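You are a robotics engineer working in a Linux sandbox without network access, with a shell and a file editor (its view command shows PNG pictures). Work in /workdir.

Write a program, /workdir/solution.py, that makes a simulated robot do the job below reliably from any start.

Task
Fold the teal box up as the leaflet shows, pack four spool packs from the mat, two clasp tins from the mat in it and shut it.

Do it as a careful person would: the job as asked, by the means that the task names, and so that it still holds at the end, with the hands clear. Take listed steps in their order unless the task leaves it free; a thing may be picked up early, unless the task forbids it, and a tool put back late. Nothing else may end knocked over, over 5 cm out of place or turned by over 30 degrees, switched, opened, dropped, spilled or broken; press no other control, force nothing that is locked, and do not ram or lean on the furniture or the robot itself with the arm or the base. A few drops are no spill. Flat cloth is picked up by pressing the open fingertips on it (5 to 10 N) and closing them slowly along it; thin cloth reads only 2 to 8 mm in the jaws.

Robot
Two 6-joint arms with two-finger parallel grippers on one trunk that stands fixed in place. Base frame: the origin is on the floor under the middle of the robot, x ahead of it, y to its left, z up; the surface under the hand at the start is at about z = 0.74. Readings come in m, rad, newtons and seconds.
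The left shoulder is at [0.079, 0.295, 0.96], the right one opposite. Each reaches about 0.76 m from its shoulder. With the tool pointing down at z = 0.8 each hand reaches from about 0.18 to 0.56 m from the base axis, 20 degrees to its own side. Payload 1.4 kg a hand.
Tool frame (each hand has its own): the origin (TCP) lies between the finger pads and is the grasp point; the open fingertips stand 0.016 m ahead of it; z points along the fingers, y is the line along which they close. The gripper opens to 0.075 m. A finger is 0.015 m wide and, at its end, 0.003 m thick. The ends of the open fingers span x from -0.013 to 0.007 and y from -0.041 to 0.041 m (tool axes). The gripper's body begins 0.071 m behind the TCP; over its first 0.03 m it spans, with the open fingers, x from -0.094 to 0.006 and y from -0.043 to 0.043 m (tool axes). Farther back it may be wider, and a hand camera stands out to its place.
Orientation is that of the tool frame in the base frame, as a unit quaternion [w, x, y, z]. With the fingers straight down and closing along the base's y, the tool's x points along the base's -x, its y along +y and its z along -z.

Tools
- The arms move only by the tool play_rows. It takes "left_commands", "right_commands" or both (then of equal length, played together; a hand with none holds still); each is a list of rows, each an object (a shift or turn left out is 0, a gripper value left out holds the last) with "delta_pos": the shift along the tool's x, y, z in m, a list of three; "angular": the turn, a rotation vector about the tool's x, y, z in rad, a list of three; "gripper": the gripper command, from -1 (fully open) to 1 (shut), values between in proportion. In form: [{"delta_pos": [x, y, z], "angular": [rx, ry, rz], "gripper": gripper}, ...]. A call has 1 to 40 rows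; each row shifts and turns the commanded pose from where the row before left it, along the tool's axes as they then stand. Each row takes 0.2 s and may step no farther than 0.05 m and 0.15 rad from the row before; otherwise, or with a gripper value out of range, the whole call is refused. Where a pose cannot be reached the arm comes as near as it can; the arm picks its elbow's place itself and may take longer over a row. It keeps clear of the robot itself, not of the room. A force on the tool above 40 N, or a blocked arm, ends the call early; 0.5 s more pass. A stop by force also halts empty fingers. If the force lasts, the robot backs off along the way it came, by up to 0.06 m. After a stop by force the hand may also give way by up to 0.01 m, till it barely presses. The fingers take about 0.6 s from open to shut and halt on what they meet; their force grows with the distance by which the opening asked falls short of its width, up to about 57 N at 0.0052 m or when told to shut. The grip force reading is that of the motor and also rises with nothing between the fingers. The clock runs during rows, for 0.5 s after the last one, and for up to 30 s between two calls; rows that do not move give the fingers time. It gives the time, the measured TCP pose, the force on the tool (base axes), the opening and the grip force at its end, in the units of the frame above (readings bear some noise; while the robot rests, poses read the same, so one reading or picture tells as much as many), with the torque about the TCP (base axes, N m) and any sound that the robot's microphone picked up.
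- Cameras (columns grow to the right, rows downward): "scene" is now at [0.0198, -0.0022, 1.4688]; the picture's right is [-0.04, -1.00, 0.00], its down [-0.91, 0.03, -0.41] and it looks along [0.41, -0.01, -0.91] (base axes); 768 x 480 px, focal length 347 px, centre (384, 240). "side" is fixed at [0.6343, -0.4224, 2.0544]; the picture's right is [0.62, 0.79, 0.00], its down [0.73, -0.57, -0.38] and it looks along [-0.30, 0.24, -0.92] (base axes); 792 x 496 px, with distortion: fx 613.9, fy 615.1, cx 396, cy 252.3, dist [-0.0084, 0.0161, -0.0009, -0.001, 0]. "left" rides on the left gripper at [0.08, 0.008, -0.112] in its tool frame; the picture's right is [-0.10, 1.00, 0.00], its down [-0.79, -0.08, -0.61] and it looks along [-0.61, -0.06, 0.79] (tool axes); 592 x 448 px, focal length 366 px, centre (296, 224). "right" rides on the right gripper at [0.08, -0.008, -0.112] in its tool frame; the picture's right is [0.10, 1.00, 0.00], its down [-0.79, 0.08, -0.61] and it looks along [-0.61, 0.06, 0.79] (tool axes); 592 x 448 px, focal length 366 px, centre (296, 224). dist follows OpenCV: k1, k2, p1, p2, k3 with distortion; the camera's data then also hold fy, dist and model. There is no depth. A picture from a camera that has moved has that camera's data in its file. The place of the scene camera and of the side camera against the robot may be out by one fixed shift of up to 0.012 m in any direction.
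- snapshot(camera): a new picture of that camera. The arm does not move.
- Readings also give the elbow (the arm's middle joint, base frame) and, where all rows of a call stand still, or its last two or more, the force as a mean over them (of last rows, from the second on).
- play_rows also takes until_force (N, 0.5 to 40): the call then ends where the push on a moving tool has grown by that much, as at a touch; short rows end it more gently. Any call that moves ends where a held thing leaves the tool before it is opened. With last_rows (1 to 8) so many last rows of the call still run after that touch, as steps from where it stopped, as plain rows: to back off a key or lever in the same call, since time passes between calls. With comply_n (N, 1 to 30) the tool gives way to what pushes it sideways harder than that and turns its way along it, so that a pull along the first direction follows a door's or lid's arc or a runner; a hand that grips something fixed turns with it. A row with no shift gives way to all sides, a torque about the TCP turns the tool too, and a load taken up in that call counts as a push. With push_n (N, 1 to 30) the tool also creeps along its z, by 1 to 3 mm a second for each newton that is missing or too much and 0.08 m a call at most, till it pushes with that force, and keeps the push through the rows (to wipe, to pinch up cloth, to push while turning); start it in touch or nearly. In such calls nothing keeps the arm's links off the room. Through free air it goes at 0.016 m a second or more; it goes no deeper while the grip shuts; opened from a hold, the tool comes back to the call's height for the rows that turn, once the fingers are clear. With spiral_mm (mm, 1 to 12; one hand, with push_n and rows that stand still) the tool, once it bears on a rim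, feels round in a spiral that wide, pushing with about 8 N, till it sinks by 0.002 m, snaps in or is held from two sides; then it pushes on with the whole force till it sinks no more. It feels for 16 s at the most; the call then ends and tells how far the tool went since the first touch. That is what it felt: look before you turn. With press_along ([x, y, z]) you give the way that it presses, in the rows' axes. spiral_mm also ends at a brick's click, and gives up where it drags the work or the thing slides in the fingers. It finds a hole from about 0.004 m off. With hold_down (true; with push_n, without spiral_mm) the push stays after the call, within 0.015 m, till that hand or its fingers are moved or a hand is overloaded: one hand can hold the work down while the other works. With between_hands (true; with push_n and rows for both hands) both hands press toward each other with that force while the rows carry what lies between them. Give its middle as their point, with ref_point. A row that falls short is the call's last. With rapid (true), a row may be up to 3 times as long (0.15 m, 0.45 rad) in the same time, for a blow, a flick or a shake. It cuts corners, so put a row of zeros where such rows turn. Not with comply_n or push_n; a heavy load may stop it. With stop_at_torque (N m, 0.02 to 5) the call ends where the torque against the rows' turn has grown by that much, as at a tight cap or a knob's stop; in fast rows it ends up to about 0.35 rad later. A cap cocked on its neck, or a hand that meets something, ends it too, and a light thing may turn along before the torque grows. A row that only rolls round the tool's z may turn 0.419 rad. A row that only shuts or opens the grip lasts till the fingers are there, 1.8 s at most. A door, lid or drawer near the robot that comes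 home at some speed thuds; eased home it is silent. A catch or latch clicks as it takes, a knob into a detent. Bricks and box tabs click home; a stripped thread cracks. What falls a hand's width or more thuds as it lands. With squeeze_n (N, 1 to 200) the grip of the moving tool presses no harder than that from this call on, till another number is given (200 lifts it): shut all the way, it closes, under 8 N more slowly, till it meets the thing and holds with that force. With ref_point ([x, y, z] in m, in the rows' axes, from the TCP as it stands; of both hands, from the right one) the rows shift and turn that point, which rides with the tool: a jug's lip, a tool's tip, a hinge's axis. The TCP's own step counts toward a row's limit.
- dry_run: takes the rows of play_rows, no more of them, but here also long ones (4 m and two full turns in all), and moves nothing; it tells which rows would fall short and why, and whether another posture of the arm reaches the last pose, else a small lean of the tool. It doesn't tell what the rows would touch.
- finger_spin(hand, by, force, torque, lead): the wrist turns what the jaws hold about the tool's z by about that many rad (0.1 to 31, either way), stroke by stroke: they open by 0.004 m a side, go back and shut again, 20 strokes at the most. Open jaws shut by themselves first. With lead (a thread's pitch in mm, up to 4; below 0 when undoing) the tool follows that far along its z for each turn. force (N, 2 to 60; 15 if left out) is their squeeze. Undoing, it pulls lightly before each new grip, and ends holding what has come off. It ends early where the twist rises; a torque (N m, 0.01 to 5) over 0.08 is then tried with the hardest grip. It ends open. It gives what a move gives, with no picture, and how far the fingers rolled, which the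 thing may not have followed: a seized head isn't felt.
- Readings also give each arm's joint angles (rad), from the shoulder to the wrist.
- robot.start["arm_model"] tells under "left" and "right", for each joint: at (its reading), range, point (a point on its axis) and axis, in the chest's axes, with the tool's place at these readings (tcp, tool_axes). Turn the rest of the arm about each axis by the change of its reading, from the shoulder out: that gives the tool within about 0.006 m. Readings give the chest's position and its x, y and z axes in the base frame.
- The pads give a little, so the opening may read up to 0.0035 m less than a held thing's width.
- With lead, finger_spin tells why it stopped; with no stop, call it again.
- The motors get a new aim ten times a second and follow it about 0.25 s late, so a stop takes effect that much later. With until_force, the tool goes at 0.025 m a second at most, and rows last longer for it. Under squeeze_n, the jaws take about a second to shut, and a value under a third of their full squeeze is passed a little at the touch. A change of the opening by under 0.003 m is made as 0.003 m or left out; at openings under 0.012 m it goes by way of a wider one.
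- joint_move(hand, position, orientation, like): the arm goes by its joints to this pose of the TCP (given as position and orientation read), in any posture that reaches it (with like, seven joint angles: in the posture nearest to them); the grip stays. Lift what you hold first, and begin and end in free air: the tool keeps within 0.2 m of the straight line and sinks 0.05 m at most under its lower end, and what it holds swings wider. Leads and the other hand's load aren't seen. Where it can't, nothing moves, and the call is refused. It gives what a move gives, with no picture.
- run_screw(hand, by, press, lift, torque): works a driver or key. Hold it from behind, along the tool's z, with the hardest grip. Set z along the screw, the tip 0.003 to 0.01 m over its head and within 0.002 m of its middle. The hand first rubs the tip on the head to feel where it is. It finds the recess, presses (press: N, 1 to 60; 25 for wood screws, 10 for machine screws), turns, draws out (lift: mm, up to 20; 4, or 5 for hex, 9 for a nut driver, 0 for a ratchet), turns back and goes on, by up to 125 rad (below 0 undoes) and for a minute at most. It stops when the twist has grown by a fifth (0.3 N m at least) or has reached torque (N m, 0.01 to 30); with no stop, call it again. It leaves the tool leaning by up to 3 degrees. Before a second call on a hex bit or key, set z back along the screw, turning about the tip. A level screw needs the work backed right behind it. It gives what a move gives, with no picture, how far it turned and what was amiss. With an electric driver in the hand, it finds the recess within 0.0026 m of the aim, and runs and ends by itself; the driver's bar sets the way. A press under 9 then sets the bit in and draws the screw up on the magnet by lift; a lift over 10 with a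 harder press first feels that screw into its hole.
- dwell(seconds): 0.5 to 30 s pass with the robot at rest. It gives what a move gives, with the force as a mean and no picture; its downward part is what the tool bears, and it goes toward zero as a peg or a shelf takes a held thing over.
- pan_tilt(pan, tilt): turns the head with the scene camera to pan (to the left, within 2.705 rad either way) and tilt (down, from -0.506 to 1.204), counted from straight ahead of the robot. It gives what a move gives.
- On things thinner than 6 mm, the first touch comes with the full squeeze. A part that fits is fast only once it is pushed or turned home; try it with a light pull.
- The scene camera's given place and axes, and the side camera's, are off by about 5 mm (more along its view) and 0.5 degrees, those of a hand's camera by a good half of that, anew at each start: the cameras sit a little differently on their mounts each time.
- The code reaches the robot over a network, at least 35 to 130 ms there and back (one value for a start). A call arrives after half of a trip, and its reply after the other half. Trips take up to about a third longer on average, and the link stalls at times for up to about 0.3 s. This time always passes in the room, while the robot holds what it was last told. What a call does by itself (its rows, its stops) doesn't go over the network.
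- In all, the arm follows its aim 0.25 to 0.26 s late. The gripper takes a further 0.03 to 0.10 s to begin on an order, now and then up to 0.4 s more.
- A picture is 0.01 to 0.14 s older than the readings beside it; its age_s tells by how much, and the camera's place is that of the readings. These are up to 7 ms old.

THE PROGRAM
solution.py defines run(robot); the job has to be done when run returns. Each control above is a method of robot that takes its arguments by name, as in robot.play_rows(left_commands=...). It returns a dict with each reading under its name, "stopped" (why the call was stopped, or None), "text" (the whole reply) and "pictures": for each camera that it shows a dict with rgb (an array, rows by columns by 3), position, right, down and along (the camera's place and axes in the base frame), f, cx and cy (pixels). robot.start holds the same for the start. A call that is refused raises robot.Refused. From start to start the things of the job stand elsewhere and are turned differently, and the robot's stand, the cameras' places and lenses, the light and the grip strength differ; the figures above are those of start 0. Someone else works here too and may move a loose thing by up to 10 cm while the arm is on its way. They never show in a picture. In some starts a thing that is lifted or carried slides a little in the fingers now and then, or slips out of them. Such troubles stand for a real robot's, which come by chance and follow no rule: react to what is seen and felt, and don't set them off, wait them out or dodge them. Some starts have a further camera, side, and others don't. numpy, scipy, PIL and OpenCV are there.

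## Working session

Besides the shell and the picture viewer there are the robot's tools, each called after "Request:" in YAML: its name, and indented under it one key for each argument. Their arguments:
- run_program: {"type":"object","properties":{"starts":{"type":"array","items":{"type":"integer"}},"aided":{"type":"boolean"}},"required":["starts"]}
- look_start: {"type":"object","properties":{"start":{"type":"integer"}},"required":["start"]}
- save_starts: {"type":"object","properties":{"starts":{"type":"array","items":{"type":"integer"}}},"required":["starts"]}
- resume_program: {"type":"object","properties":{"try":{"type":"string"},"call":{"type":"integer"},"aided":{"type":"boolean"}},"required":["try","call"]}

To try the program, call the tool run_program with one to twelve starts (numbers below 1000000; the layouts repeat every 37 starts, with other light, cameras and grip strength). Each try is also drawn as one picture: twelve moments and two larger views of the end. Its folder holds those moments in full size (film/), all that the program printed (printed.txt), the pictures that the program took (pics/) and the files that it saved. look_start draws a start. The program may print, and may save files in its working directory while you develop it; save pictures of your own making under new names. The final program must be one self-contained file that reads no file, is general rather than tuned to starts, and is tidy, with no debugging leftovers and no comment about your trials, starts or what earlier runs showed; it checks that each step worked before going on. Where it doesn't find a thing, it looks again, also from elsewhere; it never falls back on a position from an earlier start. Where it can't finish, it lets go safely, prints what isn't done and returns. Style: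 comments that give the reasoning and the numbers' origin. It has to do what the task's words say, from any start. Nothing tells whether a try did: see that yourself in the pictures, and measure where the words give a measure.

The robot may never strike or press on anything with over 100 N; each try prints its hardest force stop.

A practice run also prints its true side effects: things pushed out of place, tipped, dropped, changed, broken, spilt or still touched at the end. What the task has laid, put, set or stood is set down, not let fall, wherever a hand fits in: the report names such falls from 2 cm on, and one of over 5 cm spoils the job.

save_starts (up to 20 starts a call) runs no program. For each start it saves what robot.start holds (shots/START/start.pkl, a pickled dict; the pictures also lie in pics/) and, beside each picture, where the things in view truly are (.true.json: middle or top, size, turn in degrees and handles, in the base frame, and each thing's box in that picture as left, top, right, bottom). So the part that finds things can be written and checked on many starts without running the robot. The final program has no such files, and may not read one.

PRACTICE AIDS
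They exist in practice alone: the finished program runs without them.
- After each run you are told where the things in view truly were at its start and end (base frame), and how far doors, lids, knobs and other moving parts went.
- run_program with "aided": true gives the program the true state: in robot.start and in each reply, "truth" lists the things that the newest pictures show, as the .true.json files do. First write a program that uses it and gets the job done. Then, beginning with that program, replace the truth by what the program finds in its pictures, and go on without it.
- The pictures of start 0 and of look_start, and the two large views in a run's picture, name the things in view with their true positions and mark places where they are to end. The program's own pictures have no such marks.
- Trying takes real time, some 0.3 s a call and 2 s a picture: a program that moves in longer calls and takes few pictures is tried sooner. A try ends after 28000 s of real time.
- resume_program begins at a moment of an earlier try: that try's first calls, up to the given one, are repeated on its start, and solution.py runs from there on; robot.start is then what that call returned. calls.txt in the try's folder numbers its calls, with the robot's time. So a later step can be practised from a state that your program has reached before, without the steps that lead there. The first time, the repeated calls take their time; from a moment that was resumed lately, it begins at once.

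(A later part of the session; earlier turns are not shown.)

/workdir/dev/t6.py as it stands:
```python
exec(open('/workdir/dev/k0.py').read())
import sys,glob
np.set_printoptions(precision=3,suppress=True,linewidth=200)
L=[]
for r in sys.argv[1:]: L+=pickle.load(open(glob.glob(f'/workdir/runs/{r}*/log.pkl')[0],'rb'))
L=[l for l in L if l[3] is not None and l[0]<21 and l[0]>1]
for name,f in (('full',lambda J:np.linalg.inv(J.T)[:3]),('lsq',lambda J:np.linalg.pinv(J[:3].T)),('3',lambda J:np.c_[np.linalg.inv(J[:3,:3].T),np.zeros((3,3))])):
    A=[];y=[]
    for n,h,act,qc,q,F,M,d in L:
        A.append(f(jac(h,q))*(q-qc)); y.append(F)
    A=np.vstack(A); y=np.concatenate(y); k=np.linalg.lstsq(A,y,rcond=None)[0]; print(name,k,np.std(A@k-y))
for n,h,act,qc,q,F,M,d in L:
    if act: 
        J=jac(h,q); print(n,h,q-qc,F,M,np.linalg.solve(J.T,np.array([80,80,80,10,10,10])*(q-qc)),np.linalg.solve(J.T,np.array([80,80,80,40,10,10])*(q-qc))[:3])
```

```bash
cd /workdir; cat src/p5*
```

```text
# ---------------------------------------------------------------------- bench

ORDER = [(PACK, 4), (TIN, 2)]
HEAD_PANS, HEAD_TILT = (-0.15, 0.25, -0.55), 1.08  # the first one shows the table between both shoulders
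# What to expect of an arm's errors (task: 2 to 6 degrees, some mm); the shoulder always hangs a little.
USUAL_ERRORS = np.r_[0, -0.02, np.zeros(13)]
ERROR_SPREAD = np.repeat([0.06, 0.02, 0.01, 0.004], [6, 3, 3, 3])
REPEAT_SPREAD = np.repeat([0.003, 0.0009], 3)  # play and friction leave this much (rad, m) of a pose to chance


def hand_in_space(aim):
    balls = hand_balls(aim.gap)
    return aim.p + balls[:, :3] @ aim.R.T, balls[:, 3]


class Bench:
    """The table and what is on it, as the pictures have shown it, and the arms' ways over it."""

    def __init__(self, robot):
        self.robot, self.rig = robot, Rig(robot)
        self.arms = self.rig.arms
        self.eye = np.zeros(3), np.eye(3)  # the head camera's shift and turn from where it is said to be
        self.box, self.items, self.packed = None, [], []
        self.loose = HINGED  # the panels whose angles may still change
        self.misses = []  # the steps that did not work, and how they were tried
        self.edge = self.leaflet = self.mat = self.pan = None

    # Pictures

    def picture(self, camera):
        return self.robot.snapshot(camera=camera)['pictures'][camera]

    def turn_head(self, pan):
        self.rig.take(self.robot.pan_tilt(pan=pan, tilt=HEAD_TILT))

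    def head_view(self):
        view = View(self.picture('scene'))
        view.place, view.axes = view.place + self.eye[0], view.axes @ self.eye[1]
        for side, arm in self.arms.items():
            view.hide_balls(*arm_balls(side, arm.true_angles(arm.q), arm.opening))
            view.hide_balls(*hand_in_space(arm.pose()))
            view.hide_balls(np.linspace(*forward(side, arm.q)[2][1:3], 7), np.full(7, 0.045))
        return self.hide_others(view)

    def hand_view(self, arm, picture, q, shrink=1):
        view = View(picture, *arm.lens_at(q), shrink)
        p, R = arm.tips_at(q)[:2]
        outline = np.array([(-0.006, 0.006), (0.012, 0.006), (0.045, -0.075), (-0.006, -0.075)])
        for s in (-1, 1):
            view.hide_polygon(p + np.c_[np.full(4, 0.012), s * (outline[:, 0] + arm.opening / 2), outline[:, 1]] @ R.T)
        view.known[int(0.72 * len(view.known)):] = 0  # the gripper's rail
        return self.hide_others(view)

    def hide_others(self, view):
        """The leaflet's drawings are teal too, and packed items cover the card."""
        if self.leaflet is not None:
            foot, right, left = self.leaflet
            view.hide_polygon(np.array([(foot + 0.12 * up, y, TABLE + up) for y, up in (
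                (right, 0.012), (left, 0.012), (left, 0.4), (right, 0.4))]))
        if self.packed:
            view.fill_holes()
        return view

    # The first look

    def survey(self):
        self.rig.swing({side: [PARKED[side]] for side in SIDES})
        for self.pan in HEAD_PANS:
            self.turn_head(self.pan)
            view = self.head_view()
            self.box = search_box(view, dict.fromkeys(HINGED, 0), range(-180, 180, 30))
            if self.box and view.overlap(self.box)[0] > 0.8:
                break
        else:
            raise GiveUp('the flat blank is not to be seen')
        place, axes = view.place, view.axes
        view.crop_to(frame_of(self.box).place(box_points(self.box)), 8)
        fit_camera(view, self.box, (2, 2, 1, 1, 1), (0.009, 0.007))
        self.eye = view.place - place, axes.T @ view.axes
        self.find_furniture(view)
        self.find_items(view)
        self.find_mat(view)

    def find_furniture(self, view):
        x, y = self.box['x'], self.box['y']
        # The table's edge runs along y: it is the first step in colour that most columns share.
        xs = np.arange(x - 0.05, 0.17, -0.002)
        top = cv2.GaussianBlur(view.from_above(view.rgb, xs, y + np.arange(-0.38, 0.38, 0.002)).astype(float), (0, 0), 1)
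        steps = np.median(abs(top[4:] - top[:-4]).sum(axis=2), axis=1)
        self.edge = xs[3:][np.argmax(np.r_[steps, 99] > 40)]
        # The leaflet's foot is 0.033 nearer than its lowest drawings seem to lie on the table.
        count, labels, stats, _ = cv2.connectedComponentsWithStats((view.teal > 0.5).astype(np.uint8))
        areas = stats[1:, cv2.CC_STAT_AREA]
        drawings = [view.on_level(np.argwhere(labels == k + 1)[:, ::-1])
                    for k in range(count - 1) if 40 < areas[k] < areas.max() / 4]
        lowest = sorted((d for d in drawings if d[:, 0].min() > x + 0.15), key=lambda d: d[:, 0].min())[:3]
        if lowest:
            points = np.vstack(lowest)
            self.leaflet = points[:, 0].min() - 0.033, points[:, 1].min() - 0.06, points[:, 1].max() + 0.09

    def find_mat(self, view):
        """It lies under the items, whose rows run along it."""
        if len(self.items) > 3:
            places = np.array([item[1:3] for item in self.items])
            along = np.linalg.svd(places - places.mean(axis=0))[2][0]
            mat = Item(DARK_MAT, *places.mean(axis=0), bearing(along) + 90, 0)
            self.mat = pinpoint(view, pinpoint(view, mat, 0.04)[0], 0.012)[0]

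    def find_items(self, view):
        """The items that are not yet in the box."""
        far = self.leaflet[0] + 0.06 if self.leaflet else 0.8
        xs, ys = np.arange(self.edge, far, 0.004), np.arange(min(self.box['y'], 0) - 0.1, 0.45, 0.004)
        self.items, taken = [], list(map(self.on_table, self.packed))
        for kind, count in ORDER:
            count -= sum(item.kind is kind for item in self.packed)
            self.items += find(view, kind, count, xs, ys, self.foot_at, taken + self.items) if count else []

    def on_table(self, item):
        """An item of the box's frame in the base frame."""
        x, y, _ = frame_of(self.box).place((item.x, item.y, 0))
        return item._replace(x=x, y=y, yaw=item.yaw + self.box['yaw'])

    def in_box(self, item):
        x, y, _ = frame_of(self.box).local((item.x, item.y, TABLE))
        return item._replace(x=x, y=y, yaw=item.yaw - self.box['yaw'])

    # Room

    def from_mat(self, points):
        if self.mat is None:
            return np.ones(points.shape[:-1])
        return (abs(Frame(*self.mat[1:4]).local(points)[..., :2]) - MAT_HALF).max(axis=-1)

    def from_base(self, points):
        return (abs(frame_of(self.box).local(points)[..., :2]) - (SIDE_HINGE, FRONT_HINGE)).max(axis=-1)

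    def foot_at(self, x, y):
        point = np.array([x, y, TABLE])
        return MAT if self.from_mat(point) < 0 else BOARD if self.from_base(point) < 0 else 0

    def footing(self, points):
        """How far points are from leaving the bare table."""
        return np.minimum(points[..., 0] - self.edge, self.from_mat(points))

    def room(self, points, but=None):
        """Distance from the robot's body, the leaflet and the loose items."""
        (x, y, z), room = np.moveaxis(points, -1, 0), from_body(points)
        if self.leaflet:
            foot, right, left = self.leaflet
            room = np.minimum(room, np.maximum(foot + 0.12 * (z - TABLE) - x, np.maximum(right - y, y - left)))
        for item in self.items:
            if item is not but:
                room = np.minimum(room, from_item(item, points))
        return room

    # Moving through free air

    def travel(self, side, q, gap=None, states=(), wanted=0.02):
        """Swing an arm to a posture, by way of higher ones if the straight way is not clear."""
        arm, other = self.arms[side], self.arms[SIDES[side == 'left']]
        card = cKDTree(np.vstack([frame_of(state).place(box_points(state)) for state in (self.box, *states)]))
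        others = [arm_balls(other.side, posture, other.opening) for posture in (other.q_sent, other.true_angles(other.q))]
        span = max(arm.gap, gap or 0)

        def clearance(posture):
            centres, radii = hand_in_space(arm.tips_at(posture)._replace(gap=span))
            room = np.minimum(self.room(centres), np.minimum(card.query(centres)[0], centres[:, 2] - TABLE))
            return min((room - radii).min(), body_room(side, posture, hull(span)),
                       *(apart(arm_balls(side, posture, span), balls) for balls in others))

        def vias(posture):
            p, R = arm.tips_at(posture)[:2]
            inward = (SHOULDER[side] - p) * (1, 1, 0)
            higher = [arm.rough(p + UP * up + inward * back, R) for up, back in ((0.05, 0), (0.1, 0.1), (0.17, 0.2))]
            tucked = np.r_[posture[0], -0.25, 0.05, 1.4, 0, posture[5]]
            return [[]] + [[via] for via in higher if joint_slack(via) > 0] + [[tucked]]

        def length(route):
            return np.linalg.norm(np.diff([arm.q_wanted] + route, axis=0) * (3, 3, 3, 1, 1, 0.5), axis=1).sum()

        def least(route):
            return min(clearance(between) for a, b in zip([arm.q_wanted] + route, route)
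                       for between in np.linspace(a, b, int(abs(b - a).max() / 0.07) + 3)[1:])

        wanted = min(wanted, clearance(arm.q_wanted) - 0.002, clearance(q) - 0.002)
        tried = []
        for route in sorted((a + b + [q] for a, b in product(vias(arm.q_wanted), vias(q))), key=length):
            tried.append((least(route), route))
            if tried[-1][0] >= wanted:
                break
        self.rig.swing({side: max(tried, key=lambda pair: pair[0])[1]}, gap)

    def park(self, states=()):
        """The hand that is nearer to its own side goes first."""
        for side in sorted(SIDES, key=lambda side: abs(self.arms[side].q[0] - PARKED[side][0])):
            for _ in range(3):
                if abs(self.arms[side].q_wanted - PARKED[side]).max() > 0.01:
                    try:
                        self.travel(side, PARKED[side], states=states, wanted=0.03)
                        self.rig.sync(side)
                    except Setback:
                        self.back_off()

    def back_off(self, wider=0.055):
        """After a stroke went wrong: let go, so widely that no card which springs back hooks
        on a finger, and draw the fingers out the way they point."""
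        for side, arm in self.arms.items():
            p, R = arm.pose()[:2]
            if p[2] < TABLE + 0.2:
                arm.settle()
                arm.gap = arm.opening
                for aim in (Aim(p, R, min(WIDE, arm.opening + wider)), Aim(p - R[:, 2] * 0.04 + UP * 0.01, R),
                            Aim(p - R[:, 2] * 0.05 + UP * 0.06, R)):
                    try:
                        self.rig.go({side: [aim]}, squeeze_n=200)
                    except Setback:
                        continue

    # Keeping track of the box

    def look(self, expected=None):
        """Park and fit the box anew; expected: the angles that the last stroke was to leave."""
        before, self.box = self.box, {**self.box, **(expected or {})}
        moved = {name: before[name] for name in expected or () if name in self.loose}
        self.park([before])
        for pan in (self.pan, *HEAD_PANS):
            if pan != self.pan:
                self.turn_head(pan)
            view = self.head_view()
            state = refit_box(view, self.box, moved, self.loose)
            if view.overlap(state)[0] < 0.85:
                found = search_box(view, state, state['yaw'] + np.array([-40, -20, 0, 20, 40]))
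                found = refit_box(view, found or state, {name: before[name] for name in self.loose}, self.loose)
                state = min(state, found, key=lambda fit: misfit_of(view, fit))
            if pan != self.pan:
                self.turn_head(self.pan)
            share, area = view.overlap(state)
            if share > 0.7 and area > 2000:  # even when shut, the box covers three times as many pixels
                self.box = state
                self.find_items(view)
                return view
        raise GiveUp('the box is not to be seen')

    def fix_panels(self, angles):
        """These panels are done with; the others and the box's place are told better with them known."""
        self.box, self.loose = {**self.box, **angles}, [name for name in self.loose if name not in angles]

    def box_shift(self):
        """How far the box is from where it was, seen past the arms."""
        view = self.head_view()
        view.crop_to(frame_of(self.box).place(box_points(self.box)), 48)
        found = fit_box(view, self.box, {'x': 0.03, 'y': 0.03, 'yaw': 10}, (8, 8, 8, 4, 4, 2, 2))
        return np.hypot(found['x'] - self.box['x'], found['y'] - self.box['y'])

    # Calibration

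    def sighting_postures(self, arm, count):
        """Postures, as unlike as may be, from which the hand camera sees many corners of the blank."""
        chance, n = np.random.default_rng(0), 8000
        p = np.c_[chance.uniform(0.25, 0.6, n), self.box['y'] + chance.uniform(-0.3, 0.5, n),
                  TABLE + chance.uniform(0.075, 0.15, n)]
        R = (Rotation.from_rotvec(chance.uniform(-0.75, 0.75, (n, 3)) * (1, 1, 0))
             * Rotation.from_rotvec(chance.uniform(-np.pi, np.pi, (n, 1)) * UP)).as_matrix() @ upright(-X)
        q, balls = arm.rough(p, R), hand_balls(0)
        centres = p[:, None] + balls[:, :3] @ R.transpose(0, 2, 1)
        # As yet the hand may be 0.03 from where it is thought to be.
        free = (np.minimum(self.room(centres) - 0.035, centres[..., 2] - TABLE - 0.065) - balls[:, 3]).min(axis=1) > 0
        corners = frame_of(self.box).place(np.vstack([np.pad(panel.outline[panel.cut], ((0, 0), (0, 1)))
                                                      for panel in PANELS.values()]))
        seen = (corners - (p + R @ (LENS_PLACE[arm.side] - UP * TIP))[:, None]) @ (R @ LENS_AXES[arm.side])
        across, down = (seen[..., k] / np.maximum(seen[..., 2], 0.001) for k in (0, 1))
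        in_view = ((abs(across) < 0.75) & (down > -0.56) & (down < np.minimum(0.2, 0.8 * abs(across) - 0.2))
                   & (seen[..., 2] < 0.45)).sum(axis=1) * (free & (joint_slack(q) > 0.15))
        q, weights = q[in_view >= min(14, in_view.max() * 0.7)], np.array([2, 2, 2, 1, 1, 0.7])
        chosen = [q[np.linalg.norm(q[:, 4:], axis=1).argmin()]]
        while len(chosen) < count:
            chosen.append(q[cdist(q * weights, np.array(chosen) * weights).min(axis=1).argmax()])
        for k in range(1, count):  # on to the nearest each time
            chosen[k:] = sorted(chosen[k:], key=lambda posture: abs(posture - chosen[k - 1]).max())
        return chosen

    def calibrate(self, arm):
        """Fit the arm's errors to where its camera is found to be, over the flat blank."""
        def sight(q, picture, cells):
            view = self.hand_view(arm, picture, q, shrink=2)
            view.crop_to(frame_of(self.box).place(box_points(self.box)), 40)
            spread = np.linalg.inv(fit_camera(view, self.box, cells)) + np.diag(REPEAT_SPREAD ** 2)
            return q, view.place, view.axes, np.linalg.cholesky(np.linalg.inv(spread)).T

        def misses(errors):
            return np.array([weight @ np.r_[rotvec(lens[1].T @ axes), place - lens[0]]
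                             for q, place, axes, weight in sightings for lens in [arm.lens_at(q, errors)]])

        def residuals(errors):
            miss = misses(errors)
            damping = (1 + np.square(miss).sum(axis=1, keepdims=True) / 20) ** 0.35  # a bad fit counts less
            return np.r_[(miss / damping).ravel(), (errors - USUAL_ERRORS) / ERROR_SPREAD]

        def update():
            arm.errors = least_squares(residuals, arm.errors, x_scale=ERROR_SPREAD, max_nfev=15).x

        shots, sightings = [], []
        for q in self.sighting_postures(arm, 16):
            try:
                self.travel(arm.side, q, gap=0, wanted=0.045)
            except Setback:
                self.back_off()
                continue
            shots.append((arm.links(), self.picture(arm.side)))
            sightings.append(sight(*shots[-1], (8, 8, 8, 8, 4, 4, 2)))
            update()
        if len(shots) < 10:
            return False
        sightings = [sight(*shot, (4, 2, 2, 1, 1)) for shot in shots]
        update()
        self.park()
        return np.median(np.linalg.norm(misses(arm.errors), axis=1)) < 8
```

```bash
cd /workdir; cat src/p2* src/p3*
```

```text
# ------------------------------------------------------------------------ box

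# The box's own frame: origin under the middle of its base, x toward the far side wall,
# y toward the front wall. The blank's measures were taken from close hand pictures.
BOARD = 0.003
SIDE_HINGE, FRONT_HINGE, EAR_HINGE, WING_HINGE = 0.0965, 0.0865, 0.083, 0.092
TOP_HINGE, INNER_HINGE, INNER_END = 0.1396, 0.1463, 0.1973
LID_HINGE, FLAP_HINGE = -0.14, -0.303
WALL, WING, FLAP, LID = 0.053, 0.0447, 0.0443, LID_HINGE - FLAP_HINGE
ENDS = {'near': -1, 'far': 1}

# outline: flat corners (x, y); cut: for each edge from that corner on, whether it is a cut edge
Panel = namedtuple('Panel', 'parent hinge outward outline cut')


def make_panels():
    def panel(parent, hinge, outward, corners, mirror=(1, 1)):
        corners = np.array(corners, float)
        return Panel(parent, np.r_[np.multiply(hinge, mirror), BOARD / 2], np.r_[np.multiply(outward, mirror), 0],
                     corners[:, :2] * mirror, corners[:, 2] > 0)

    def strip(parent, y0, y1, half0, half1, cut_end=0, cut_sides=1):
        return panel(parent, (0, y0), (0, np.sign(y1 - y0)),
                     [(half0, y0, cut_sides), (half1, y1, cut_end), (-half1, y1, cut_sides), (-half0, y0, 0)])

    panels = {'base': strip(None, -FRONT_HINGE, FRONT_HINGE, SIDE_HINGE, SIDE_HINGE, cut_sides=0),
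              'front wall': strip('base', FRONT_HINGE, TOP_HINGE, 0.098, 0.098),
              'wall top': strip('front wall', TOP_HINGE, INNER_HINGE, 0.0935, 0.0935),
              'inner wall': strip('wall top', INNER_HINGE, INNER_END, 0.0935, 0.0906, cut_end=1),
              'back wall': strip('base', -FRONT_HINGE, LID_HINGE, SIDE_HINGE, SIDE_HINGE),
              'lid': strip('back wall', LID_HINGE, FLAP_HINGE, 0.093, 0.093, cut_sides=0),
              'flap': strip('lid', FLAP_HINGE, FLAP_HINGE - FLAP, 0.0876, 0.0757, cut_end=1)}
    for end, s in ENDS.items():
        panels[end + ' wall'] = panel('base', (SIDE_HINGE, 0), (1, 0), [
            (SIDE_HINGE, -0.0835, 0), (0.1495, -0.0835, 1), (0.1495, 0.0835, 0), (SIDE_HINGE, 0.0835, 0)], (s, 1))
        for which, t in (('front', 1), ('back', -1)):
            panels[f'{end} {which} ear'] = panel(end + ' wall', (0.12, EAR_HINGE), (0, 1), [
                (0.0995, EAR_HINGE, 1), (0.0995, 0.1424, 1), (0.1375, 0.1424, 1), (0.1475, 0.124, 1),
                (0.1475, EAR_HINGE, 0)], (s, t))
        panels[end + ' wing'] = panel('lid', (WING_HINGE, -0.236), (1, 0), [
            (WING_HINGE, -0.146, 1), (0.101, -0.1474, 1), (0.110, -0.153, 1), (0.1194, -0.164, 1),
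            (0.1367, -0.1946, 1), (0.1367, -0.2778, 1), (WING_HINGE, -0.2954, 0)], (s, 1))
        panels[end + ' tab'] = panel('inner wall', (0.053, INNER_END), (0, 1), [
            (0.0355, INNER_END, 1), (0.038, 0.2002, 1), (0.069, 0.2002, 1), (0.071, INNER_END, 0)], (s, 1))
    return panels


PANELS = make_panels()
HINGED = [name for name in PANELS if name != 'base' and 'tab' not in name]
# A state of the box is a dict: 'x', 'y', 'yaw', and the angle of each hinged panel.
# By itself the front wall springs back to under 60 degrees; it only stands with its inner wall tucked in.
STANDING, TUCKED = 78, {'wall top': 83, 'inner wall': 97}


def frame_of(state):
    return Frame(state['x'], state['y'], state['yaw'])


def folded(state):
    """For each panel, (R, t) that take its flat points to where they are in the box's frame."""
    moves = {None: (np.eye(3), np.zeros(3))}
    for name, panel in PANELS.items():
        R0, t0 = moves[panel.parent]
        R = turn(cross(panel.outward, UP), state.get(name, 0))
        moves[name] = (R0 @ R, t0 + R0 @ (panel.hinge - R @ panel.hinge))
    return moves


def surface_grid(outline, step=0.014):
    """Points along a flat outline and within it."""
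    rim = [np.linspace(a, b, int(np.linalg.norm(b - a) / step) + 1, endpoint=False)
           for a, b in zip(outline, np.roll(outline, -1, axis=0))]
    grid = product(*(np.arange(lo + step, hi, step) for lo, hi in zip(outline.min(axis=0), outline.max(axis=0))))
    contour = outline.astype(np.float32)
    points = np.vstack(rim + [p for p in grid if cv2.pointPolygonTest(contour, p, False) > 0])
    return np.c_[points, np.full(len(points), BOARD / 2)]


FLAT_POINTS = {name: surface_grid(panel.outline) for name, panel in PANELS.items()}


def box_points(state, names=PANELS):
    """Points all over the card, in the box's frame."""
    moves = folded(state)
    return np.vstack([FLAT_POINTS[name] @ moves[name][0].T + moves[name][1] for name in names])


def box_faces(state):
    """For each panel in the base frame: its corners at mid-board, its normal and its cut edges."""
    frame, moves, faces = frame_of(state), folded(state), []
    for name, panel in PANELS.items():
        R, t = moves[name]
        faces.append((frame.place(panel.outline @ R[:, :2].T + R[:, 2] * BOARD / 2 + t), frame.R @ R[:, 2], panel.cut))
    return faces


# --------------------------------------------------------------------- seeing

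def tealness(rgb):
    """About 0.6 on the card's faces, lit or shaded; about 0 on its brown cut edges and on all else."""
    r, g, b = np.moveaxis(rgb.astype(np.float32), -1, 0)
    return (g + b - 2 * r) / (r + g + b + 30)


def disc(radius):
    return cv2.getStructuringElement(cv2.MORPH_ELLIPSE, (2 * radius + 1, 2 * radius + 1))


def in_front(points, near=0.02):
    """The part of a polygon (camera frame) that lies ahead of the camera."""
    if points[:, 2].min() >= near:
        return points
    kept = []
    for a, b in zip(points, np.roll(points, -1, axis=0)):
        if a[2] >= near:
            kept.append(a)
        if (a[2] < near) != (b[2] < near):
            kept.append(a + (b - a) * (near - a[2]) / (b[2] - a[2]))
    return np.array(kept).reshape(-1, 3)


def back_to_front(faces, eye):
    """The order in which to paint panels: one that lies wholly behind another's plane comes first."""
    normals = np.array([n for _, n, _ in faces])
    middles = np.array([corners.mean(axis=0) for corners, _, _ in faces])
    normals *= np.sign(((eye - middles) * normals).sum(axis=1))[:, None]
    heights = [corners @ normals.T - (middles * normals).sum(axis=1) for corners, _, _ in faces]
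    behind = np.array([h.max(axis=0) < BOARD for h in heights])
    ahead = np.array([h.min(axis=0) > -BOARD for h in heights])
    before = (behind & ~ahead) | (ahead & ~behind).T
    waits = (before & ~before.T).astype(float)
    urge, order = waits.sum(axis=0) - 0.1 * np.linalg.norm(middles - eye, axis=1), []
    for _ in faces:
        order.append(urge.argmin())
        urge -= waits[order[-1]]
        urge[order[-1]] = np.inf
    return order


class View:
    """A picture with its camera, reduced to where teal is seen and where that can be told."""

    FINE = 3  # the model is drawn this much finer than the picture, for sub-pixel edges

    def __init__(self, picture, place=None, axes=None, shrink=1):
        self.rgb = cv2.resize(picture['rgb'], None, fx=1 / shrink, fy=1 / shrink, interpolation=cv2.INTER_AREA)
        self.f, self.centre = picture['f'] / shrink, np.array([picture['cx'], picture['cy']]) / shrink - 0.5
        self.place = np.array(picture['position']) if place is None else place
        given = np.array([picture['right'], picture['down'], picture['along']]).T
        self.axes = Rotation.from_matrix(given).as_matrix() if axes is None else axes
        teal = tealness(self.rgb)
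        full = np.median(teal[teal > 0.3]) if (teal > 0.3).sum() > 200 else 0.6
        self.teal = np.clip(teal / (0.8 * full), 0, 1)
        # Broad dark patches may be fingers in front of the card: they tell nothing.
        dark = ((self.rgb.max(axis=2) < 90) & (self.teal < 0.5)).astype(np.uint8)
        self.known = 1 - cv2.dilate(cv2.morphologyEx(dark, cv2.MORPH_OPEN, disc(3)), disc(2)).astype(np.float32)
        self.window = np.array([[0, 0], self.teal.shape[::-1]])

    def pixels(self, points):
        seen = (points - self.place) @ self.axes
        return self.centre + self.f * seen[..., :2] / np.maximum(seen[..., 2:], 0.01)

    def on_level(self, pixels, height=0):
        """Where the rays through pixels meet the level at a height over the table."""
        slopes = (np.asarray(pixels) - self.centre) / self.f
        rays = slopes @ self.axes[:, :2].T + self.axes[:, 2]
        return self.place + rays * (TABLE + height - self.place[2]) / np.minimum(rays[..., 2:], -1e-3)

    def from_above(self, image, xs, ys, height=0):
        """The image as a map of a level: rows go with xs, columns with ys."""
        grid = np.stack(np.broadcast_arrays(xs[:, None], ys, TABLE + height), axis=-1)
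        where = self.pixels(grid).astype(np.float32)
        return cv2.remap(image, where[..., 0], where[..., 1], cv2.INTER_LINEAR)

    def hide_balls(self, centres, radii):
        depths = (centres - self.place) @ self.axes[:, 2]
        for pixel, radius, depth in zip(self.pixels(centres), radii, depths):
            if depth > 0.05 and abs(pixel).max() < 3000:
                cv2.circle(self.known, pixel.astype(int).tolist(), int(self.f * radius / depth * 1.2) + 2, 0, -1)

    def hide_polygon(self, corners):
        seen = in_front((corners - self.place) @ self.axes)
        if len(seen):
            cv2.fillPoly(self.known, [(self.centre + self.f * seen[:, :2] / seen[:, 2:]).astype(np.int32)], 0)

    def fill_holes(self):
        """Count all as teal that has teal round it; the card's cut edges are bridged."""
        card = cv2.morphologyEx((self.teal > 0.5).astype(np.uint8), cv2.MORPH_CLOSE, disc(2))
        outlines = cv2.findContours(card, cv2.RETR_EXTERNAL, cv2.CHAIN_APPROX_SIMPLE)[0]
        holes = cv2.drawContours(card.copy(), outlines, -1, 1, cv2.FILLED) - card
        self.teal[cv2.dilate(holes, disc(2)) > 0] = 1

    def crop_to(self, points, border):
        """Compare only round these points, in a window whose sides divide by 8."""
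        pixels, size = self.pixels(points), np.array(self.teal.shape[::-1]) // 8
        low = np.clip((pixels.min(axis=0) - border) // 8, 0, size - 1).astype(int)
        self.window = 8 * np.array([low, np.clip((pixels.max(axis=0) + border) // 8 + 1, low + 1, size)], int)

    def part(self, image):
        (x0, y0), (x1, y1) = self.window
        return image[y0:y1, x0:x1]

    def draw(self, faces):
        """The box as this camera would see it: 1 on its faces, 0 on cut edges and elsewhere."""
        size = self.window[1] - self.window[0]
        canvas = np.zeros(size[::-1] * self.FINE, np.uint8)
        origin = (self.centre - self.window[0] + 0.5) * self.FINE - 0.5

        def paint(polygon, value):
            polygon = in_front(polygon)
            if len(polygon):
                pixels = origin + self.f * self.FINE * polygon[:, :2] / polygon[:, 2:]
                cv2.fillConvexPoly(canvas, (pixels * 16).round().astype(np.int32), value, cv2.LINE_8, 4)

        for k in back_to_front(faces, self.place):
            corners, normal, cut = faces[k]
            corners, half = (corners - self.place) @ self.axes, normal @ self.axes * BOARD / 2
            half = -half if half @ corners[0] > 0 else half
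            paint(corners - half, 255)
            for a, b in zip(corners[cut], np.roll(corners, -1, axis=0)[cut]):
                facing = cross(b - a, half)
                if (facing @ a) * (facing @ (a - corners.mean(axis=0))) < 0:
                    paint(np.array([a - half, b - half, b + half, a + half]), 0)
            paint(corners + half, 255)
        return cv2.resize(canvas, size.tolist(), interpolation=cv2.INTER_AREA).astype(np.float32) / 255

    def mismatch(self, faces, cell):
        """Drawing less picture, blurred over cells of that many pixels."""
        miss = (self.draw(faces) - self.part(self.teal)) * self.part(self.known)
        miss = cv2.resize(miss, None, fx=1 / cell, fy=1 / cell, interpolation=cv2.INTER_AREA)
        return cv2.GaussianBlur(miss, (0, 0), 0.8).ravel()

    def overlap(self, state):
        """The share of the model's faces that is seen teal, and their area in pixels."""
        drawn = self.draw(box_faces(state)) * self.part(self.known)
        return (drawn * self.part(self.teal)).sum() / (drawn.sum() + 1), drawn.sum()


def descend(misfit, pixel, spread, cells):
    """Gauss-Newton from coarse to fine for small changes of some values.

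    misfit(changes, cell) gives the residuals, pixel the change of each value that moves its
    edges by about a pixel, spread how far it is expected to be off. Gives changes and their
    information matrix; 0.5 is the residuals' noise, allowing for their being blurred together.
    """
    x, prior = np.zeros(len(pixel)), np.diag(1 / np.square(spread))
    for cell in cells:
        J = np.array([(misfit(x + step, cell) - misfit(x - step, cell)) / (2 * step.sum())
                      for step in np.diag(pixel) * cell * 0.6]).T / 0.5
        information = J.T @ J + prior
        step = np.linalg.solve(information, J.T @ misfit(x, cell) / 0.5 + prior @ x)
        x -= step / max(1, abs(step / pixel).max() / (3 * cell))
    return x, information


def fit_box(view, state, spreads, cells=(4, 4, 2, 2, 1, 1)):
    """The state with the named values fitted to the picture."""
    names = list(spreads)
    scale = np.linalg.norm(frame_of(state).origin - view.place) / view.f  # m per pixel
    reach = {'yaw': 0.2, 'back wall': 0.15, 'lid': 0.15, 'front wall': 0.08}  # from the axis to the farthest edge
    pixel = np.array([scale if name in 'xy' else np.degrees(scale / reach.get(name, 0.05)) for name in names])

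    def changed(changes):
        return {**state, **{name: state[name] + change for name, change in zip(names, changes)}}

    changes, _ = descend(lambda changes, cell: view.mismatch(box_faces(changed(changes)), cell),
                         pixel, list(spreads.values()), cells)
    return changed(changes)


def misfit_of(view, state, cell=1):
    return np.square(view.mismatch(box_faces(state), cell)).sum()


def refit_box(view, state, before, loose):
    """Fit the place and the loose panels' angles.

    before: the earlier angles of the panels that were worked on; they may be anywhere, so they are scanned.
    """
    view.crop_to(frame_of(state).place(box_points(state)), 56)
    place, expected, guesses = {'x': 0.03, 'y': 0.03, 'yaw': 10}, state, [state]

    def doubt(fit):
        """A panel looks much alike on both sides of where it faces the camera.
        Most likely, a stroke has either worked or done nothing."""
        return misfit_of(view, fit, 2) + sum(min(abs(fit[name] - angle), abs(fit[name] - expected[name])) ** 2
                                             for name, angle in before.items()) / 20 ** 2

    # Panels in a chain hide and carry one another, so they are scanned together.
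    scans = [[{name: angle} for angle in range(-18 if 'ear' in name else 0, 121, 6)]
             for name in before if name not in ('wall top', 'inner wall', 'back wall', 'lid')]
    if 'wall top' in before:
        scans.append([{'front wall': a, 'wall top': min(b, 85), 'inner wall': max(0, b - 85)}
                      for a in range(0, 75, 9) for b in range(0, 130, 10)] + [{'front wall': 90, **TUCKED}])
    if 'lid' in before:
        scans.insert(0, [{'back wall': a, 'lid': b} for a in range(0, 91, 9) for b in range(0, 91, 9) if b < a + 30])
        # The lid changes the whole outline, so the place is sought with it in several positions.
        guesses += [{**state, 'back wall': a, 'lid': b, 'flap': 30} for a, b in ((0, 0), (40, 10), (50, 52), (70, 65))]
    state = min((fit_box(view, guess, place, (8, 8, 8, 4, 4)) for guess in guesses), key=doubt)
    for _ in range(2):
        for scan in scans:
            state = min([state] + [{**state, **angles} for angles in scan], key=doubt)
        state = fit_box(view, state, {**place, **{name: 12 for name in ('back wall', 'lid') if name in before}}, (4, 2))
    # Seen from above, a flat panel's angle hardly shows; it is left alone unless it was worked on.
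    spreads = {name: 12 if name in before else 4 for name in loose if name in before or abs(state[name]) > 5}
    if state['front wall'] > STANDING:  # then the inner wall hardly shows, but it can only be down
        state, spreads = {**state, **TUCKED}, {name: spread for name, spread in spreads.items() if name not in TUCKED}
    return fit_box(view, state, {**place, **spreads}, (2, 2, 1, 1))


def fit_camera(view, state, cells=(8, 8, 8, 4, 4, 2, 2, 1, 1, 1), spread=(0.06, 0.02)):
    """Move the view's camera till the known box fits; gives the information on (turn, shift)."""
    faces, place, axes = box_faces(state), view.place, view.axes
    depth = place[2] - TABLE

    def misfit(changes, cell):
        view.axes, view.place = axes @ spin(changes[:3]), place + changes[3:]
        return view.mismatch(faces, cell)

    changes, information = descend(misfit, np.repeat([1, depth], 3) / view.f, np.repeat(spread, 3), cells)
    misfit(changes, 8)
    return information


def search_box(view, state, yaws):
    """Find the box anew, folded as in state: lay it on the largest teal patch at each of these turns."""
    patches = cv2.morphologyEx(((view.teal > 0.5) * view.known).astype(np.uint8), cv2.MORPH_CLOSE, disc(1))
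    count, _, stats, centres = cv2.connectedComponentsWithStats(patches)
    if count < 2:
        return None
    middle = view.on_level(centres[1 + stats[1:, cv2.CC_STAT_AREA].argmax()])
    view.crop_to(middle + 0.4 * np.array([X, -X, Y, -Y]), 0)
    offset, tries = box_points(state).mean(axis=0), []
    for yaw in yaws:
        x, y, _ = middle - turn(UP, yaw) @ offset
        tries.append(fit_box(view, {**state, 'x': x, 'y': y, 'yaw': yaw}, {'x': 0.1, 'y': 0.1, 'yaw': 30}, (8, 8, 8)))
    return fit_box(view, min(tries, key=lambda found: misfit_of(view, found, 4)), {'x': 0.1, 'y': 0.1, 'yaw': 30})
```

```bash
cd /workdir; cat dev/w.py; cat dev/st.sh; cat /tmp/t1.py; cat /tmp/t5.py; cat /tmp/t6.py; ls runs | tail -20
```

```text
# ---- development wrapper (never part of the final program)
import pickle,sys,time,glob,traceback,builtins
np.set_printoptions(precision=3,suppress=True,linewidth=250)
RESUME=None; STOP=None; FIRST=None; CAP=4200
LOGF=open('log.txt','a'); G={'n':0,'stage':0,'last':{},'t0':time.time(),'steps':[],'off':None,'known':{}}
def log(*a): builtins.print(*a,file=LOGF,flush=True)
def print(*a): log('PRINT',*a); builtins.print(G['n'],*[str(x)[:110] for x in a])
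AB={'far wall':'fW','near wall':'nW','far front ear':'ffe','near front ear':'nfe','far back ear':'fbe','near back ear':'nbe','front wall':'FW','wall top':'wt','inner wall':'iw','back wall':'BW','lid':'lid','flap':'fl','far wing':'fg','near wing':'ng'}
def truth():
    T={t['name'][9:]:t for t in G['last'].get('truth',[]) if t['name'].startswith('teal box')}; s={}
    for k,t in T.items():
        if k=='': s.update(x=t['centre'][0],y=t['centre'][1],yaw=t['yaw']%360-180,tilt=t.get('tilt',0))
        elif 'now' in t: s[k.replace('left side','far wall').replace('right side','near wall').replace('left','far').replace('right','near').replace('lid w','w').replace('lid f','f')]=t['now']
    for k,v in s.items(): G['known'][k]=v
    return {**{k:v for k,v in G['known'].items() if k in AB},**s}
def show(s):
    if not s: return ''
    return ('[%.0f %.0f %.0f%s] '%(s['x']*1e3,s['y']*1e3,s['yaw'],' T%d'%s['tilt'] if s.get('tilt') else '') if 'x' in s else '')+' '.join('%s=%.0f'%(a,s[k]) for k,a in AB.items() if abs(s.get(k,0))>1.5)
class Spy:
    def __init__(s,r): s.r=r; s.start=r.start; s.Refused=r.Refused; G['last']=r.start
    def __getattr__(s,k):
        def f(**kw):
            G['n']+=1
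            try: r=getattr(s.r,k)(**kw)
            except s.Refused as e: log(G['n'],'REFUSED',k,str(e)[:200]); raise
            G['last']={**G['last'],**r}; truth()
            if r.get('stopped') or r.get('heard'): log(G['n'],'   !',r.get('stopped'),r.get('heard'))
            return r
        return f
def wrap(cls,name):
    def deco(g):
        f=getattr(cls,name); setattr(cls,name,lambda *a,**k:g(f,*a,**k))
    return deco
@wrap(Rig,'play')
def _(f,rig,steps,**o):
    fr=sys._getframe(2); names=[]
    while fr and len(names)<2:
        if fr.f_code.co_name not in('<lambda>','_','go','swing','lead'): names.append('%s:%d'%(fr.f_code.co_name,fr.f_lineno))
        fr=fr.f_back
    try: f(rig,steps,**o)
    finally:
        b=G['bench']; out=[]; R=frame_of(b.box).R if b.box else np.eye(3)
        for side in steps:
            a=rig.arms[side]; p=a.pose().p; t=frame_of(b.box).local(p) if b.box else p
            lag=(np.linalg.norm(a.commanded[0]-a.reading[0])*1e3,np.linalg.norm(rotvec(a.commanded[1]@a.reading[1].T))*100)
            out.append(('lag%.0f/%.0f '%lag if lag[0]>60 or lag[1]>20 else '')+'%s(%s) e(%s) g%.1f/%.0f F(%s)'%(side[0].upper(),*(' '.join('%.0f'%x for x in v) for v in(t*1e3,(p-a.goal.p)@R*1e3)),a.opening*1e3,G['last'][side+'_gripper_force'],' '.join('%.0f'%x for x in np.array(G['last'][side+'_wrist_force'])@R)))
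        log(G['n'],'%.0fs'%G['last'].get('clock',0),'<'.join(names),*out,show(truth()) if not names[0].startswith('travel') else '')
def save(b):
    d={k:v for k,v in b.__dict__.items() if k not in('robot','rig','arms','items','packed','mat','misses')}
    flat=lambda it:it and (it.kind.name,)+tuple(it[1:])
    arms={s:{k:(tuple(v) if isinstance(v,Aim) else v) for k,v in a.__dict__.items()} for s,a in b.arms.items()}
    pickle.dump((d,arms,b.rig.heard,[list(map(flat,l)) for l in(b.items,b.packed,[b.mat])],G['stage'],G['off']),open('state%d.pkl'%G['n'],'wb'))
def restore(b,file):
    d,arms,b.rig.heard,lists,G['stage'],G['off']=pickle.load(open(file,'rb')); b.__dict__.update(d); K={k.name:k for k in(PACK,TIN,DARK_MAT)}
    b.items,b.packed,(b.mat,)=[[it and Item(K[it[0]],*it[1:]) for it in l] for l in lists]
    for s,a in b.arms.items(): a.__dict__.update(arms[s]); a.goal=Aim(*a.goal)
@wrap(Bench,'look')
def _(f,b,expected=None):
    t0=time.time(); before=b.box; v=f(b,expected); T=truth(); d={}
    if 'x' in T:
        if G['off'] is None: G['off']={k:b.box[k]-T[k] for k in('x','y','yaw')}
        d={k:b.box[k]-T[k]-G['off'].get(k,0) for k in T if k in b.box}
    log(G['n'],'LOOK',show(b.box),'| err',show(d),'| items',len(b.items),len(b.packed),'ov %.2f'%v.overlap(b.box)[0],'%.0fs/%.0fs'%(time.time()-t0,time.time()-G['t0']))
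    if b.packed or G['stage']==7:
        log('   est',[(i.kind.name[0],round(i.x*1e3),round(i.y*1e3),round(i.yaw)) for i in b.items])
        if 'x' in T: log('   true',[(t['name'][0],*(round(float(x)*1e3) for x in frame_of(T).local(np.array([*t['centre'][:2],t['foot_top_z'][0]]))),round((t['yaw']-T['yaw']+90)%180-90),t.get('tilt')) for t in G['last']['truth'] if t['name'] in('spool pack','clasp tin')])
    pickle.dump((b.box,T,G['off'],dict(before=before,expected=expected,png=cv2.imencode('.png',v.rgb)[1],known=cv2.imencode('.png',v.known.astype(np.uint8))[1],f=v.f,centre=v.centre,place=v.place,axes=v.axes)),open('look%d.pkl'%G['n'],'wb')); save(b); return v
@wrap(Bench,'calibrate')
def _(f,b,arm):
    r=f(b,arm); log('CAL',arm.side,r,np.degrees(arm.errors[:6]).round(1),(arm.errors[6:9]*1e3).round(1)); return r
def perform(b,step,choice,wary,f=perform):
    if time.time()-G['t0']>CAP: raise GiveUp('time cap')
    log('STEP',step.name,'m=%.2f s=%.2f'%(choice.margin,choice.score),'/'.join('%s%+d,%d'%(c[0],w.flip,w.lean) for c,w in zip(choice.cast,choice.ways)),show(step.leaves))
    r=f(b,step,choice,wary); G['steps'].append(AB.get(step.name,step.name[0])+('%.0f'%b.box[step.name] if step.name in b.box else '')); return r
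def move_item(b,t,wary,f=move_item):
    if time.time()-G['t0']>CAP+300: raise GiveUp('time cap')
    log('ITEM',t.start.item.kind.name,t.side,t.lean,'s=%.2f'%t.score,np.array(t.start.item[1:]),t.start.heading,'->',np.array(t.end.item[1:]),t.end.heading); G['steps'].append('i'+t.side[0]); f(b,t,wary)
def run(robot):
    G['bench']=b=Bench(Spy(robot))
    if RESUME:
        key=(round(robot.start['clock'])); 
        for run_,n in RESUME:
            restore(b,glob.glob(f'/workdir/runs/{run_}*/state{n}.pkl')[0]); G['n']=n
    try:
        for G['stage'] in range(G['stage'] if FIRST is None else FIRST,len(STAGES) if STOP is None else STOP):
            log('STAGE',STAGES[G['stage']].__name__); STAGES[G['stage']](b)
        print('DONE')
    except (GiveUp,Setback,robot.Refused) as reason:
        b.back_off(); print(f'Not done: {reason}.')
    except Exception:
        log(traceback.format_exc()); builtins.print(traceback.format_exc()[-400:])
    log('STEPS',*G['steps']); builtins.print(*G['steps'],'|',show(b.box),'%.0fs'%(time.time()-G['t0']))
#!/bin/bash
# st.sh run step nth [drop-regex]: the log of the nth step of that name
awk -v s="STEP $2" -v k=$3 'index($0,"STEP ")==1||index($0,"ITEM ")==1{on=0} index($0,s)==1{n++; if(n==k)on=1} on' /workdir/runs/$1/log.txt | grep -v -E "^[0-9]+ [0-9]+s travel" | sed -E "s/^([0-9]+) [0-9]+s ([a-z_]+):[0-9]+<[a-zA-Z_<>]+:[0-9]+/\1 \2/; s/ stroke//; s/\| items.*//; s/ (${4:-fW|nW|ffe|nfe|fbe|nbe})=[0-9-]+//g" | cut -c1-${W:-150}
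import sys,re,glob
src=open('/workdir/dev/sim.py').read().split("if __name__")[0]; exec(src)
def load(run,n):
    b=Bench(Fake(0)); d,arms,b.rig.heard,lists,_,off=pickle.load(open(f'/workdir/runs/{run}/state{n}.pkl','rb')); b.__dict__.update(d); K={k.name:k for k in(PACK,TIN,DARK_MAT)}
    b.items,b.packed,(b.mat,)=[[it and Item(K[it[0]],*it[1:]) for it in l] for l in lists]
    for s,a in b.arms.items(): a.__dict__.update(arms[s]); a.goal=Aim(*a.goal)
    return b
def before(run,n): return max(k for k in (int(re.search(r'state(\d+)',f)[1]) for f in glob.glob(f'/workdir/runs/{run}/state*')) if k<n)
exec(open('/workdir/dev/lib.py').read()); import re,types
cv2.setNumThreads(1)
def view_of(L,run,n):
    rgb=cv2.imdecode(L['png'],1); v=View({'rgb':rgb,'f':L['f'],'cx':L['centre'][0]+0.5,'cy':L['centre'][1]+0.5,'position':L['place'],'right':L['axes'][:,0],'down':L['axes'][:,1],'along':L['axes'][:,2]})
    st=pickle.load(open(f'/workdir/runs/{run}/state{n}.pkl','rb'))
    return Bench.hide_others(types.SimpleNamespace(leaflet=st[0]['leaflet'],packed=st[3][1]),v)
if __name__=='__main__':
  FIX={**dict.fromkeys([n for n in HINGED if 'ear' in n or n in('near wall','far wall','front wall')],89.5),**TUCKED,'near wing':89,'far wing':89}
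  loose=['back wall','lid','flap']
  for run in sys.argv[1:]:
    prev=None; k=0
    for n in sorted(int(re.search(r'look(\d+)',f)[1]) for f in glob.glob(f'/workdir/runs/{run}/look*.pkl')):
        est,T,off,L=pickle.load(open(f'/workdir/runs/{run}/look{n}.pkl','rb'))
        ex=L['expected'] or {}
        if 'lid' in ex and 'x' in T and k<4:
            k+=1
            before={**L['before'],**FIX} if prev is None or k==2 else prev
            before={**before,**FIX}
            if ex['lid']>50: ex=SHUT
            v=view_of(L,run,n); t=time.time(); s=refit_box(v,{**before,**ex},{k:before[k] for k in ex if k in loose},loose); prev=s
            f=lambda s:' '.join('%.0f'%s.get(k,-99) for k in loose)
            print(run,n,'true',f(T),'wings %.0f %.0f'%(T['near wing'],T['far wing']),'| old',f(est),'| new',f(s),'dxy %.0f %.0f %.1f'%tuple((s[k]-T[k]-off[k])*m for k,m in(('x',1e3),('y',1e3),('yaw',1))),'ov %.2f %d'%v.overlap(s),'%.1fs'%(time.time()-t))
exec(open('/tmp/t5.py').read().split("if __name__")[0])
ims=[]
for run,n in (('106_start0',1012),('106_start13',785),('106_start40',1032),('106_start68',1151)):
    est,T,off,L=pickle.load(open(f'/workdir/runs/{run}/look{n}.pkl','rb'))
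    s={**est,**{k:T[k]+off.get(k,0) for k in T if k in est}}
    v=view_of(L,run,n); v.crop_to(frame_of(s).place(box_points(s)),30); ims.append(overlay(v,s,2)); print(fmt({k:s[k] for k in('x','y','yaw')}),fmt({k:L['before'][k] for k in('x','y','yaw')}),T.get('tilt'),v.overlap(s))
montage(ims,2)
106_start43
106_start44
106_start57
106_start59
106_start63
106_start66
106_start68
106_start9
107_start0
107_start38
107_start39
107_start41
107_start42
107_start45
107_start48
107_start49
107_start53
107_start54
107_start56
107_start61
```

```bash
cd /workdir; grep -E "STEP|LOOK|STAGE|PRINT" runs/107_start53/log.txt | cut -c1-230 | tail -40
```

```text
STEP carry m=2.85 s=1.15 r+1,0 [365 -165 32] 
436 LOOK [367 -168 32] fW=90 nW=90 ffe=90 nfe=90 fbe=90 nbe=90 FW=90 wt=83 iw=97 | err [1 2 0] wt=3 iw=-2 | items 6 0 ov 0.97 7s/1760s
STEP near wing m=2.32 s=1.08 r+1,15 ng=16
447 LOOK [366 -169 32] fW=90 nW=90 ffe=90 nfe=90 fbe=90 nbe=90 FW=90 wt=83 iw=97 ng=10 | err [1 2 -0] wt=3 iw=-2 | items 6 0 ov 0.97 7s/1796s
STEP near wing m=2.35 s=1.08 r+1,15 ng=26
458 LOOK [365 -167 32] fW=90 nW=90 ffe=90 nfe=90 fbe=90 nbe=90 FW=90 wt=83 iw=97 ng=22 | err [1 2 0] wt=3 iw=-2 | items 6 0 ov 0.97 7s/1833s
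STEP carry m=1.99 s=1.11 r-1,0 [515 -115 -48] 
467 LOOK [511 -113 -47] fW=90 nW=90 ffe=90 nfe=90 fbe=90 nbe=90 FW=90 wt=83 iw=97 ng=23 | err [1 0 -0] wt=3 iw=-2 | items 6 0 ov 0.97 8s/1877s
STEP far wing m=3.92 s=1.15 r+1,0 fg=16
478 LOOK [511 -113 -47] fW=90 nW=90 ffe=90 nfe=90 fbe=90 nbe=90 FW=90 wt=83 iw=97 fg=8 ng=23 | err [2 1 -0] wt=3 iw=-2 fg=-2 | items 6 0 ov 0.97 8s/1920s
STEP far wing m=3.94 s=1.15 r+1,0 fg=24
489 LOOK [507 -107 -47] fW=90 nW=90 ffe=90 nfe=90 fbe=90 nbe=90 FW=90 wt=83 iw=97 fg=21 ng=23 | err [2 0 -0] wt=3 iw=-2 fg=-4 | items 6 0 ov 0.97 7s/1957s
STEP far wing m=3.25 s=1.15 r+1,0 fg=89
500 LOOK [519 -115 -48] fW=90 nW=90 ffe=90 nfe=90 fbe=90 nbe=90 FW=90 wt=83 iw=97 fg=90 ng=23 | err [1 0 -0] wt=3 iw=-2 fg=2 | items 6 0 ov 0.97 9s/2011s
STEP carry m=2.51 s=1.08 r-1,22 [575 -115 -64] 
509 LOOK [574 -114 -64] fW=90 nW=90 ffe=90 nfe=90 fbe=90 nbe=90 FW=90 wt=83 iw=97 fg=90 ng=23 | err [1 -0 0] wt=3 iw=-2 fg=2 | items 6 0 ov 0.98 8s/2048s
STEP near wing m=0.70 s=0.44 r-1,15 ng=89
520 LOOK [569 -97 -61] fW=90 nW=90 ffe=90 nfe=90 fbe=90 nbe=90 FW=90 wt=83 iw=97 fg=91 ng=85 | err [2 -0 1] wt=3 iw=-2 fg=3 ng=-3 | items 6 0 ov 0.97 7s/2095s
STEP carry m=2.73 s=1.08 r-1,22 [545 -90 -24] 
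529 LOOK [544 -88 -24] fW=90 nW=90 ffe=90 nfe=90 fbe=90 nbe=90 FW=90 wt=83 iw=97 fg=91 ng=84 | err [3 0 0] wt=3 iw=-2 fg=3 ng=-4 | items 6 0 ov 0.97 9s/2130s
STEP flap m=3.00 s=1.12 r+1,0 fl=16
540 LOOK [544 -87 -23] fW=90 nW=90 ffe=90 nfe=90 fbe=90 nbe=90 FW=90 wt=83 iw=97 fl=10 fg=92 ng=84 | err [3 -0 1] wt=3 iw=-2 fl=-8 fg=4 ng=-4 | items 6 0 ov 0.97 6s/2164s
STEP carry m=4.24 s=1.04 r-1,22 [575 -90 -64] 
549 LOOK [575 -89 -63] fW=90 nW=90 ffe=90 nfe=90 fbe=90 nbe=90 FW=90 wt=83 iw=97 fl=12 fg=91 ng=85 | err [3 0 1] wt=3 iw=-2 fl=-7 fg=4 ng=-3 | items 6 0 ov 0.97 8s/2196s
STEP carry m=3.40 s=1.04 r-1,22 [545 -90 -24] 
558 LOOK [548 -86 -24] fW=90 nW=90 ffe=90 nfe=90 fbe=90 nbe=90 FW=90 wt=83 iw=97 fl=10 fg=92 ng=83 | err [3 -0 0] wt=3 iw=-2 fl=-8 fg=4 ng=-4 | items 6 0 ov 0.97 7s/2228s
STEP carry m=4.24 s=1.04 r-1,22 [575 -90 -64] 
567 LOOK [573 -92 -64] fW=90 nW=90 ffe=90 nfe=90 fbe=90 nbe=90 FW=90 wt=83 iw=97 fl=13 fg=91 ng=85 | err [3 -0 1] wt=3 iw=-2 fl=-5 fg=3 ng=-3 | items 6 0 ov 0.96 8s/2261s
STEP carry m=1.79 s=1.05 r-1,22 [545 -90 -24] 
576 LOOK [548 -88 -24] fW=90 nW=90 ffe=90 nfe=90 fbe=90 nbe=90 FW=90 wt=83 iw=97 fl=10 fg=92 ng=84 | err [3 0 1] wt=3 iw=-2 fl=-8 fg=4 ng=-4 | items 6 0 ov 0.97 7s/2296s
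STEP carry m=4.24 s=1.04 r-1,22 [575 -90 -64] 
585 LOOK [574 -91 -63] fW=90 nW=90 ffe=90 nfe=90 fbe=90 nbe=90 FW=90 wt=83 iw=97 fl=12 fg=91 ng=85 | err [3 1 1] wt=3 iw=-2 fl=-7 fg=3 ng=-3 | items 6 0 ov 0.97 8s/2331s
STEP carry m=3.42 s=1.04 r-1,22 [545 -90 -24] 
594 LOOK [546 -90 -24] fW=90 nW=90 ffe=90 nfe=90 fbe=90 nbe=90 FW=90 wt=83 iw=97 fl=11 fg=91 ng=84 | err [3 -0 0] wt=3 iw=-2 fl=-8 fg=4 ng=-4 | items 6 0 ov 0.97 8s/2370s
STEP carry m=4.24 s=1.04 r-1,22 [575 -90 -64] 
603 LOOK [573 -90 -63] fW=90 nW=90 ffe=90 nfe=90 fbe=90 nbe=90 FW=90 wt=83 iw=97 fl=11 fg=91 ng=84 | err [3 0 1] wt=3 iw=-2 fl=-7 fg=3 ng=-3 | items 6 0 ov 0.97 9s/2409s
STEP carry m=3.40 s=1.04 r-1,22 [545 -90 -24] 
612 LOOK [549 -90 -24] fW=90 nW=90 ffe=90 nfe=90 fbe=90 nbe=90 FW=90 wt=83 iw=97 fl=10 fg=91 ng=83 | err [3 0 1] wt=3 iw=-2 fl=-9 fg=4 ng=-4 | items 6 0 ov 0.97 8s/2444s
PRINT Not done: the wings and the flap are not folded.
STEPS nW17 nW60 c nW84 c fW3 fW4 fW22 fW88 nbe93 c nfe88 c ffe87 c fbe92 c wt31 c FW57 FW54 c FW52 c iw97 c ng10 ng22 c fg8 fg21 fg90 c ng85 c fl10 c c c c c c c c
```

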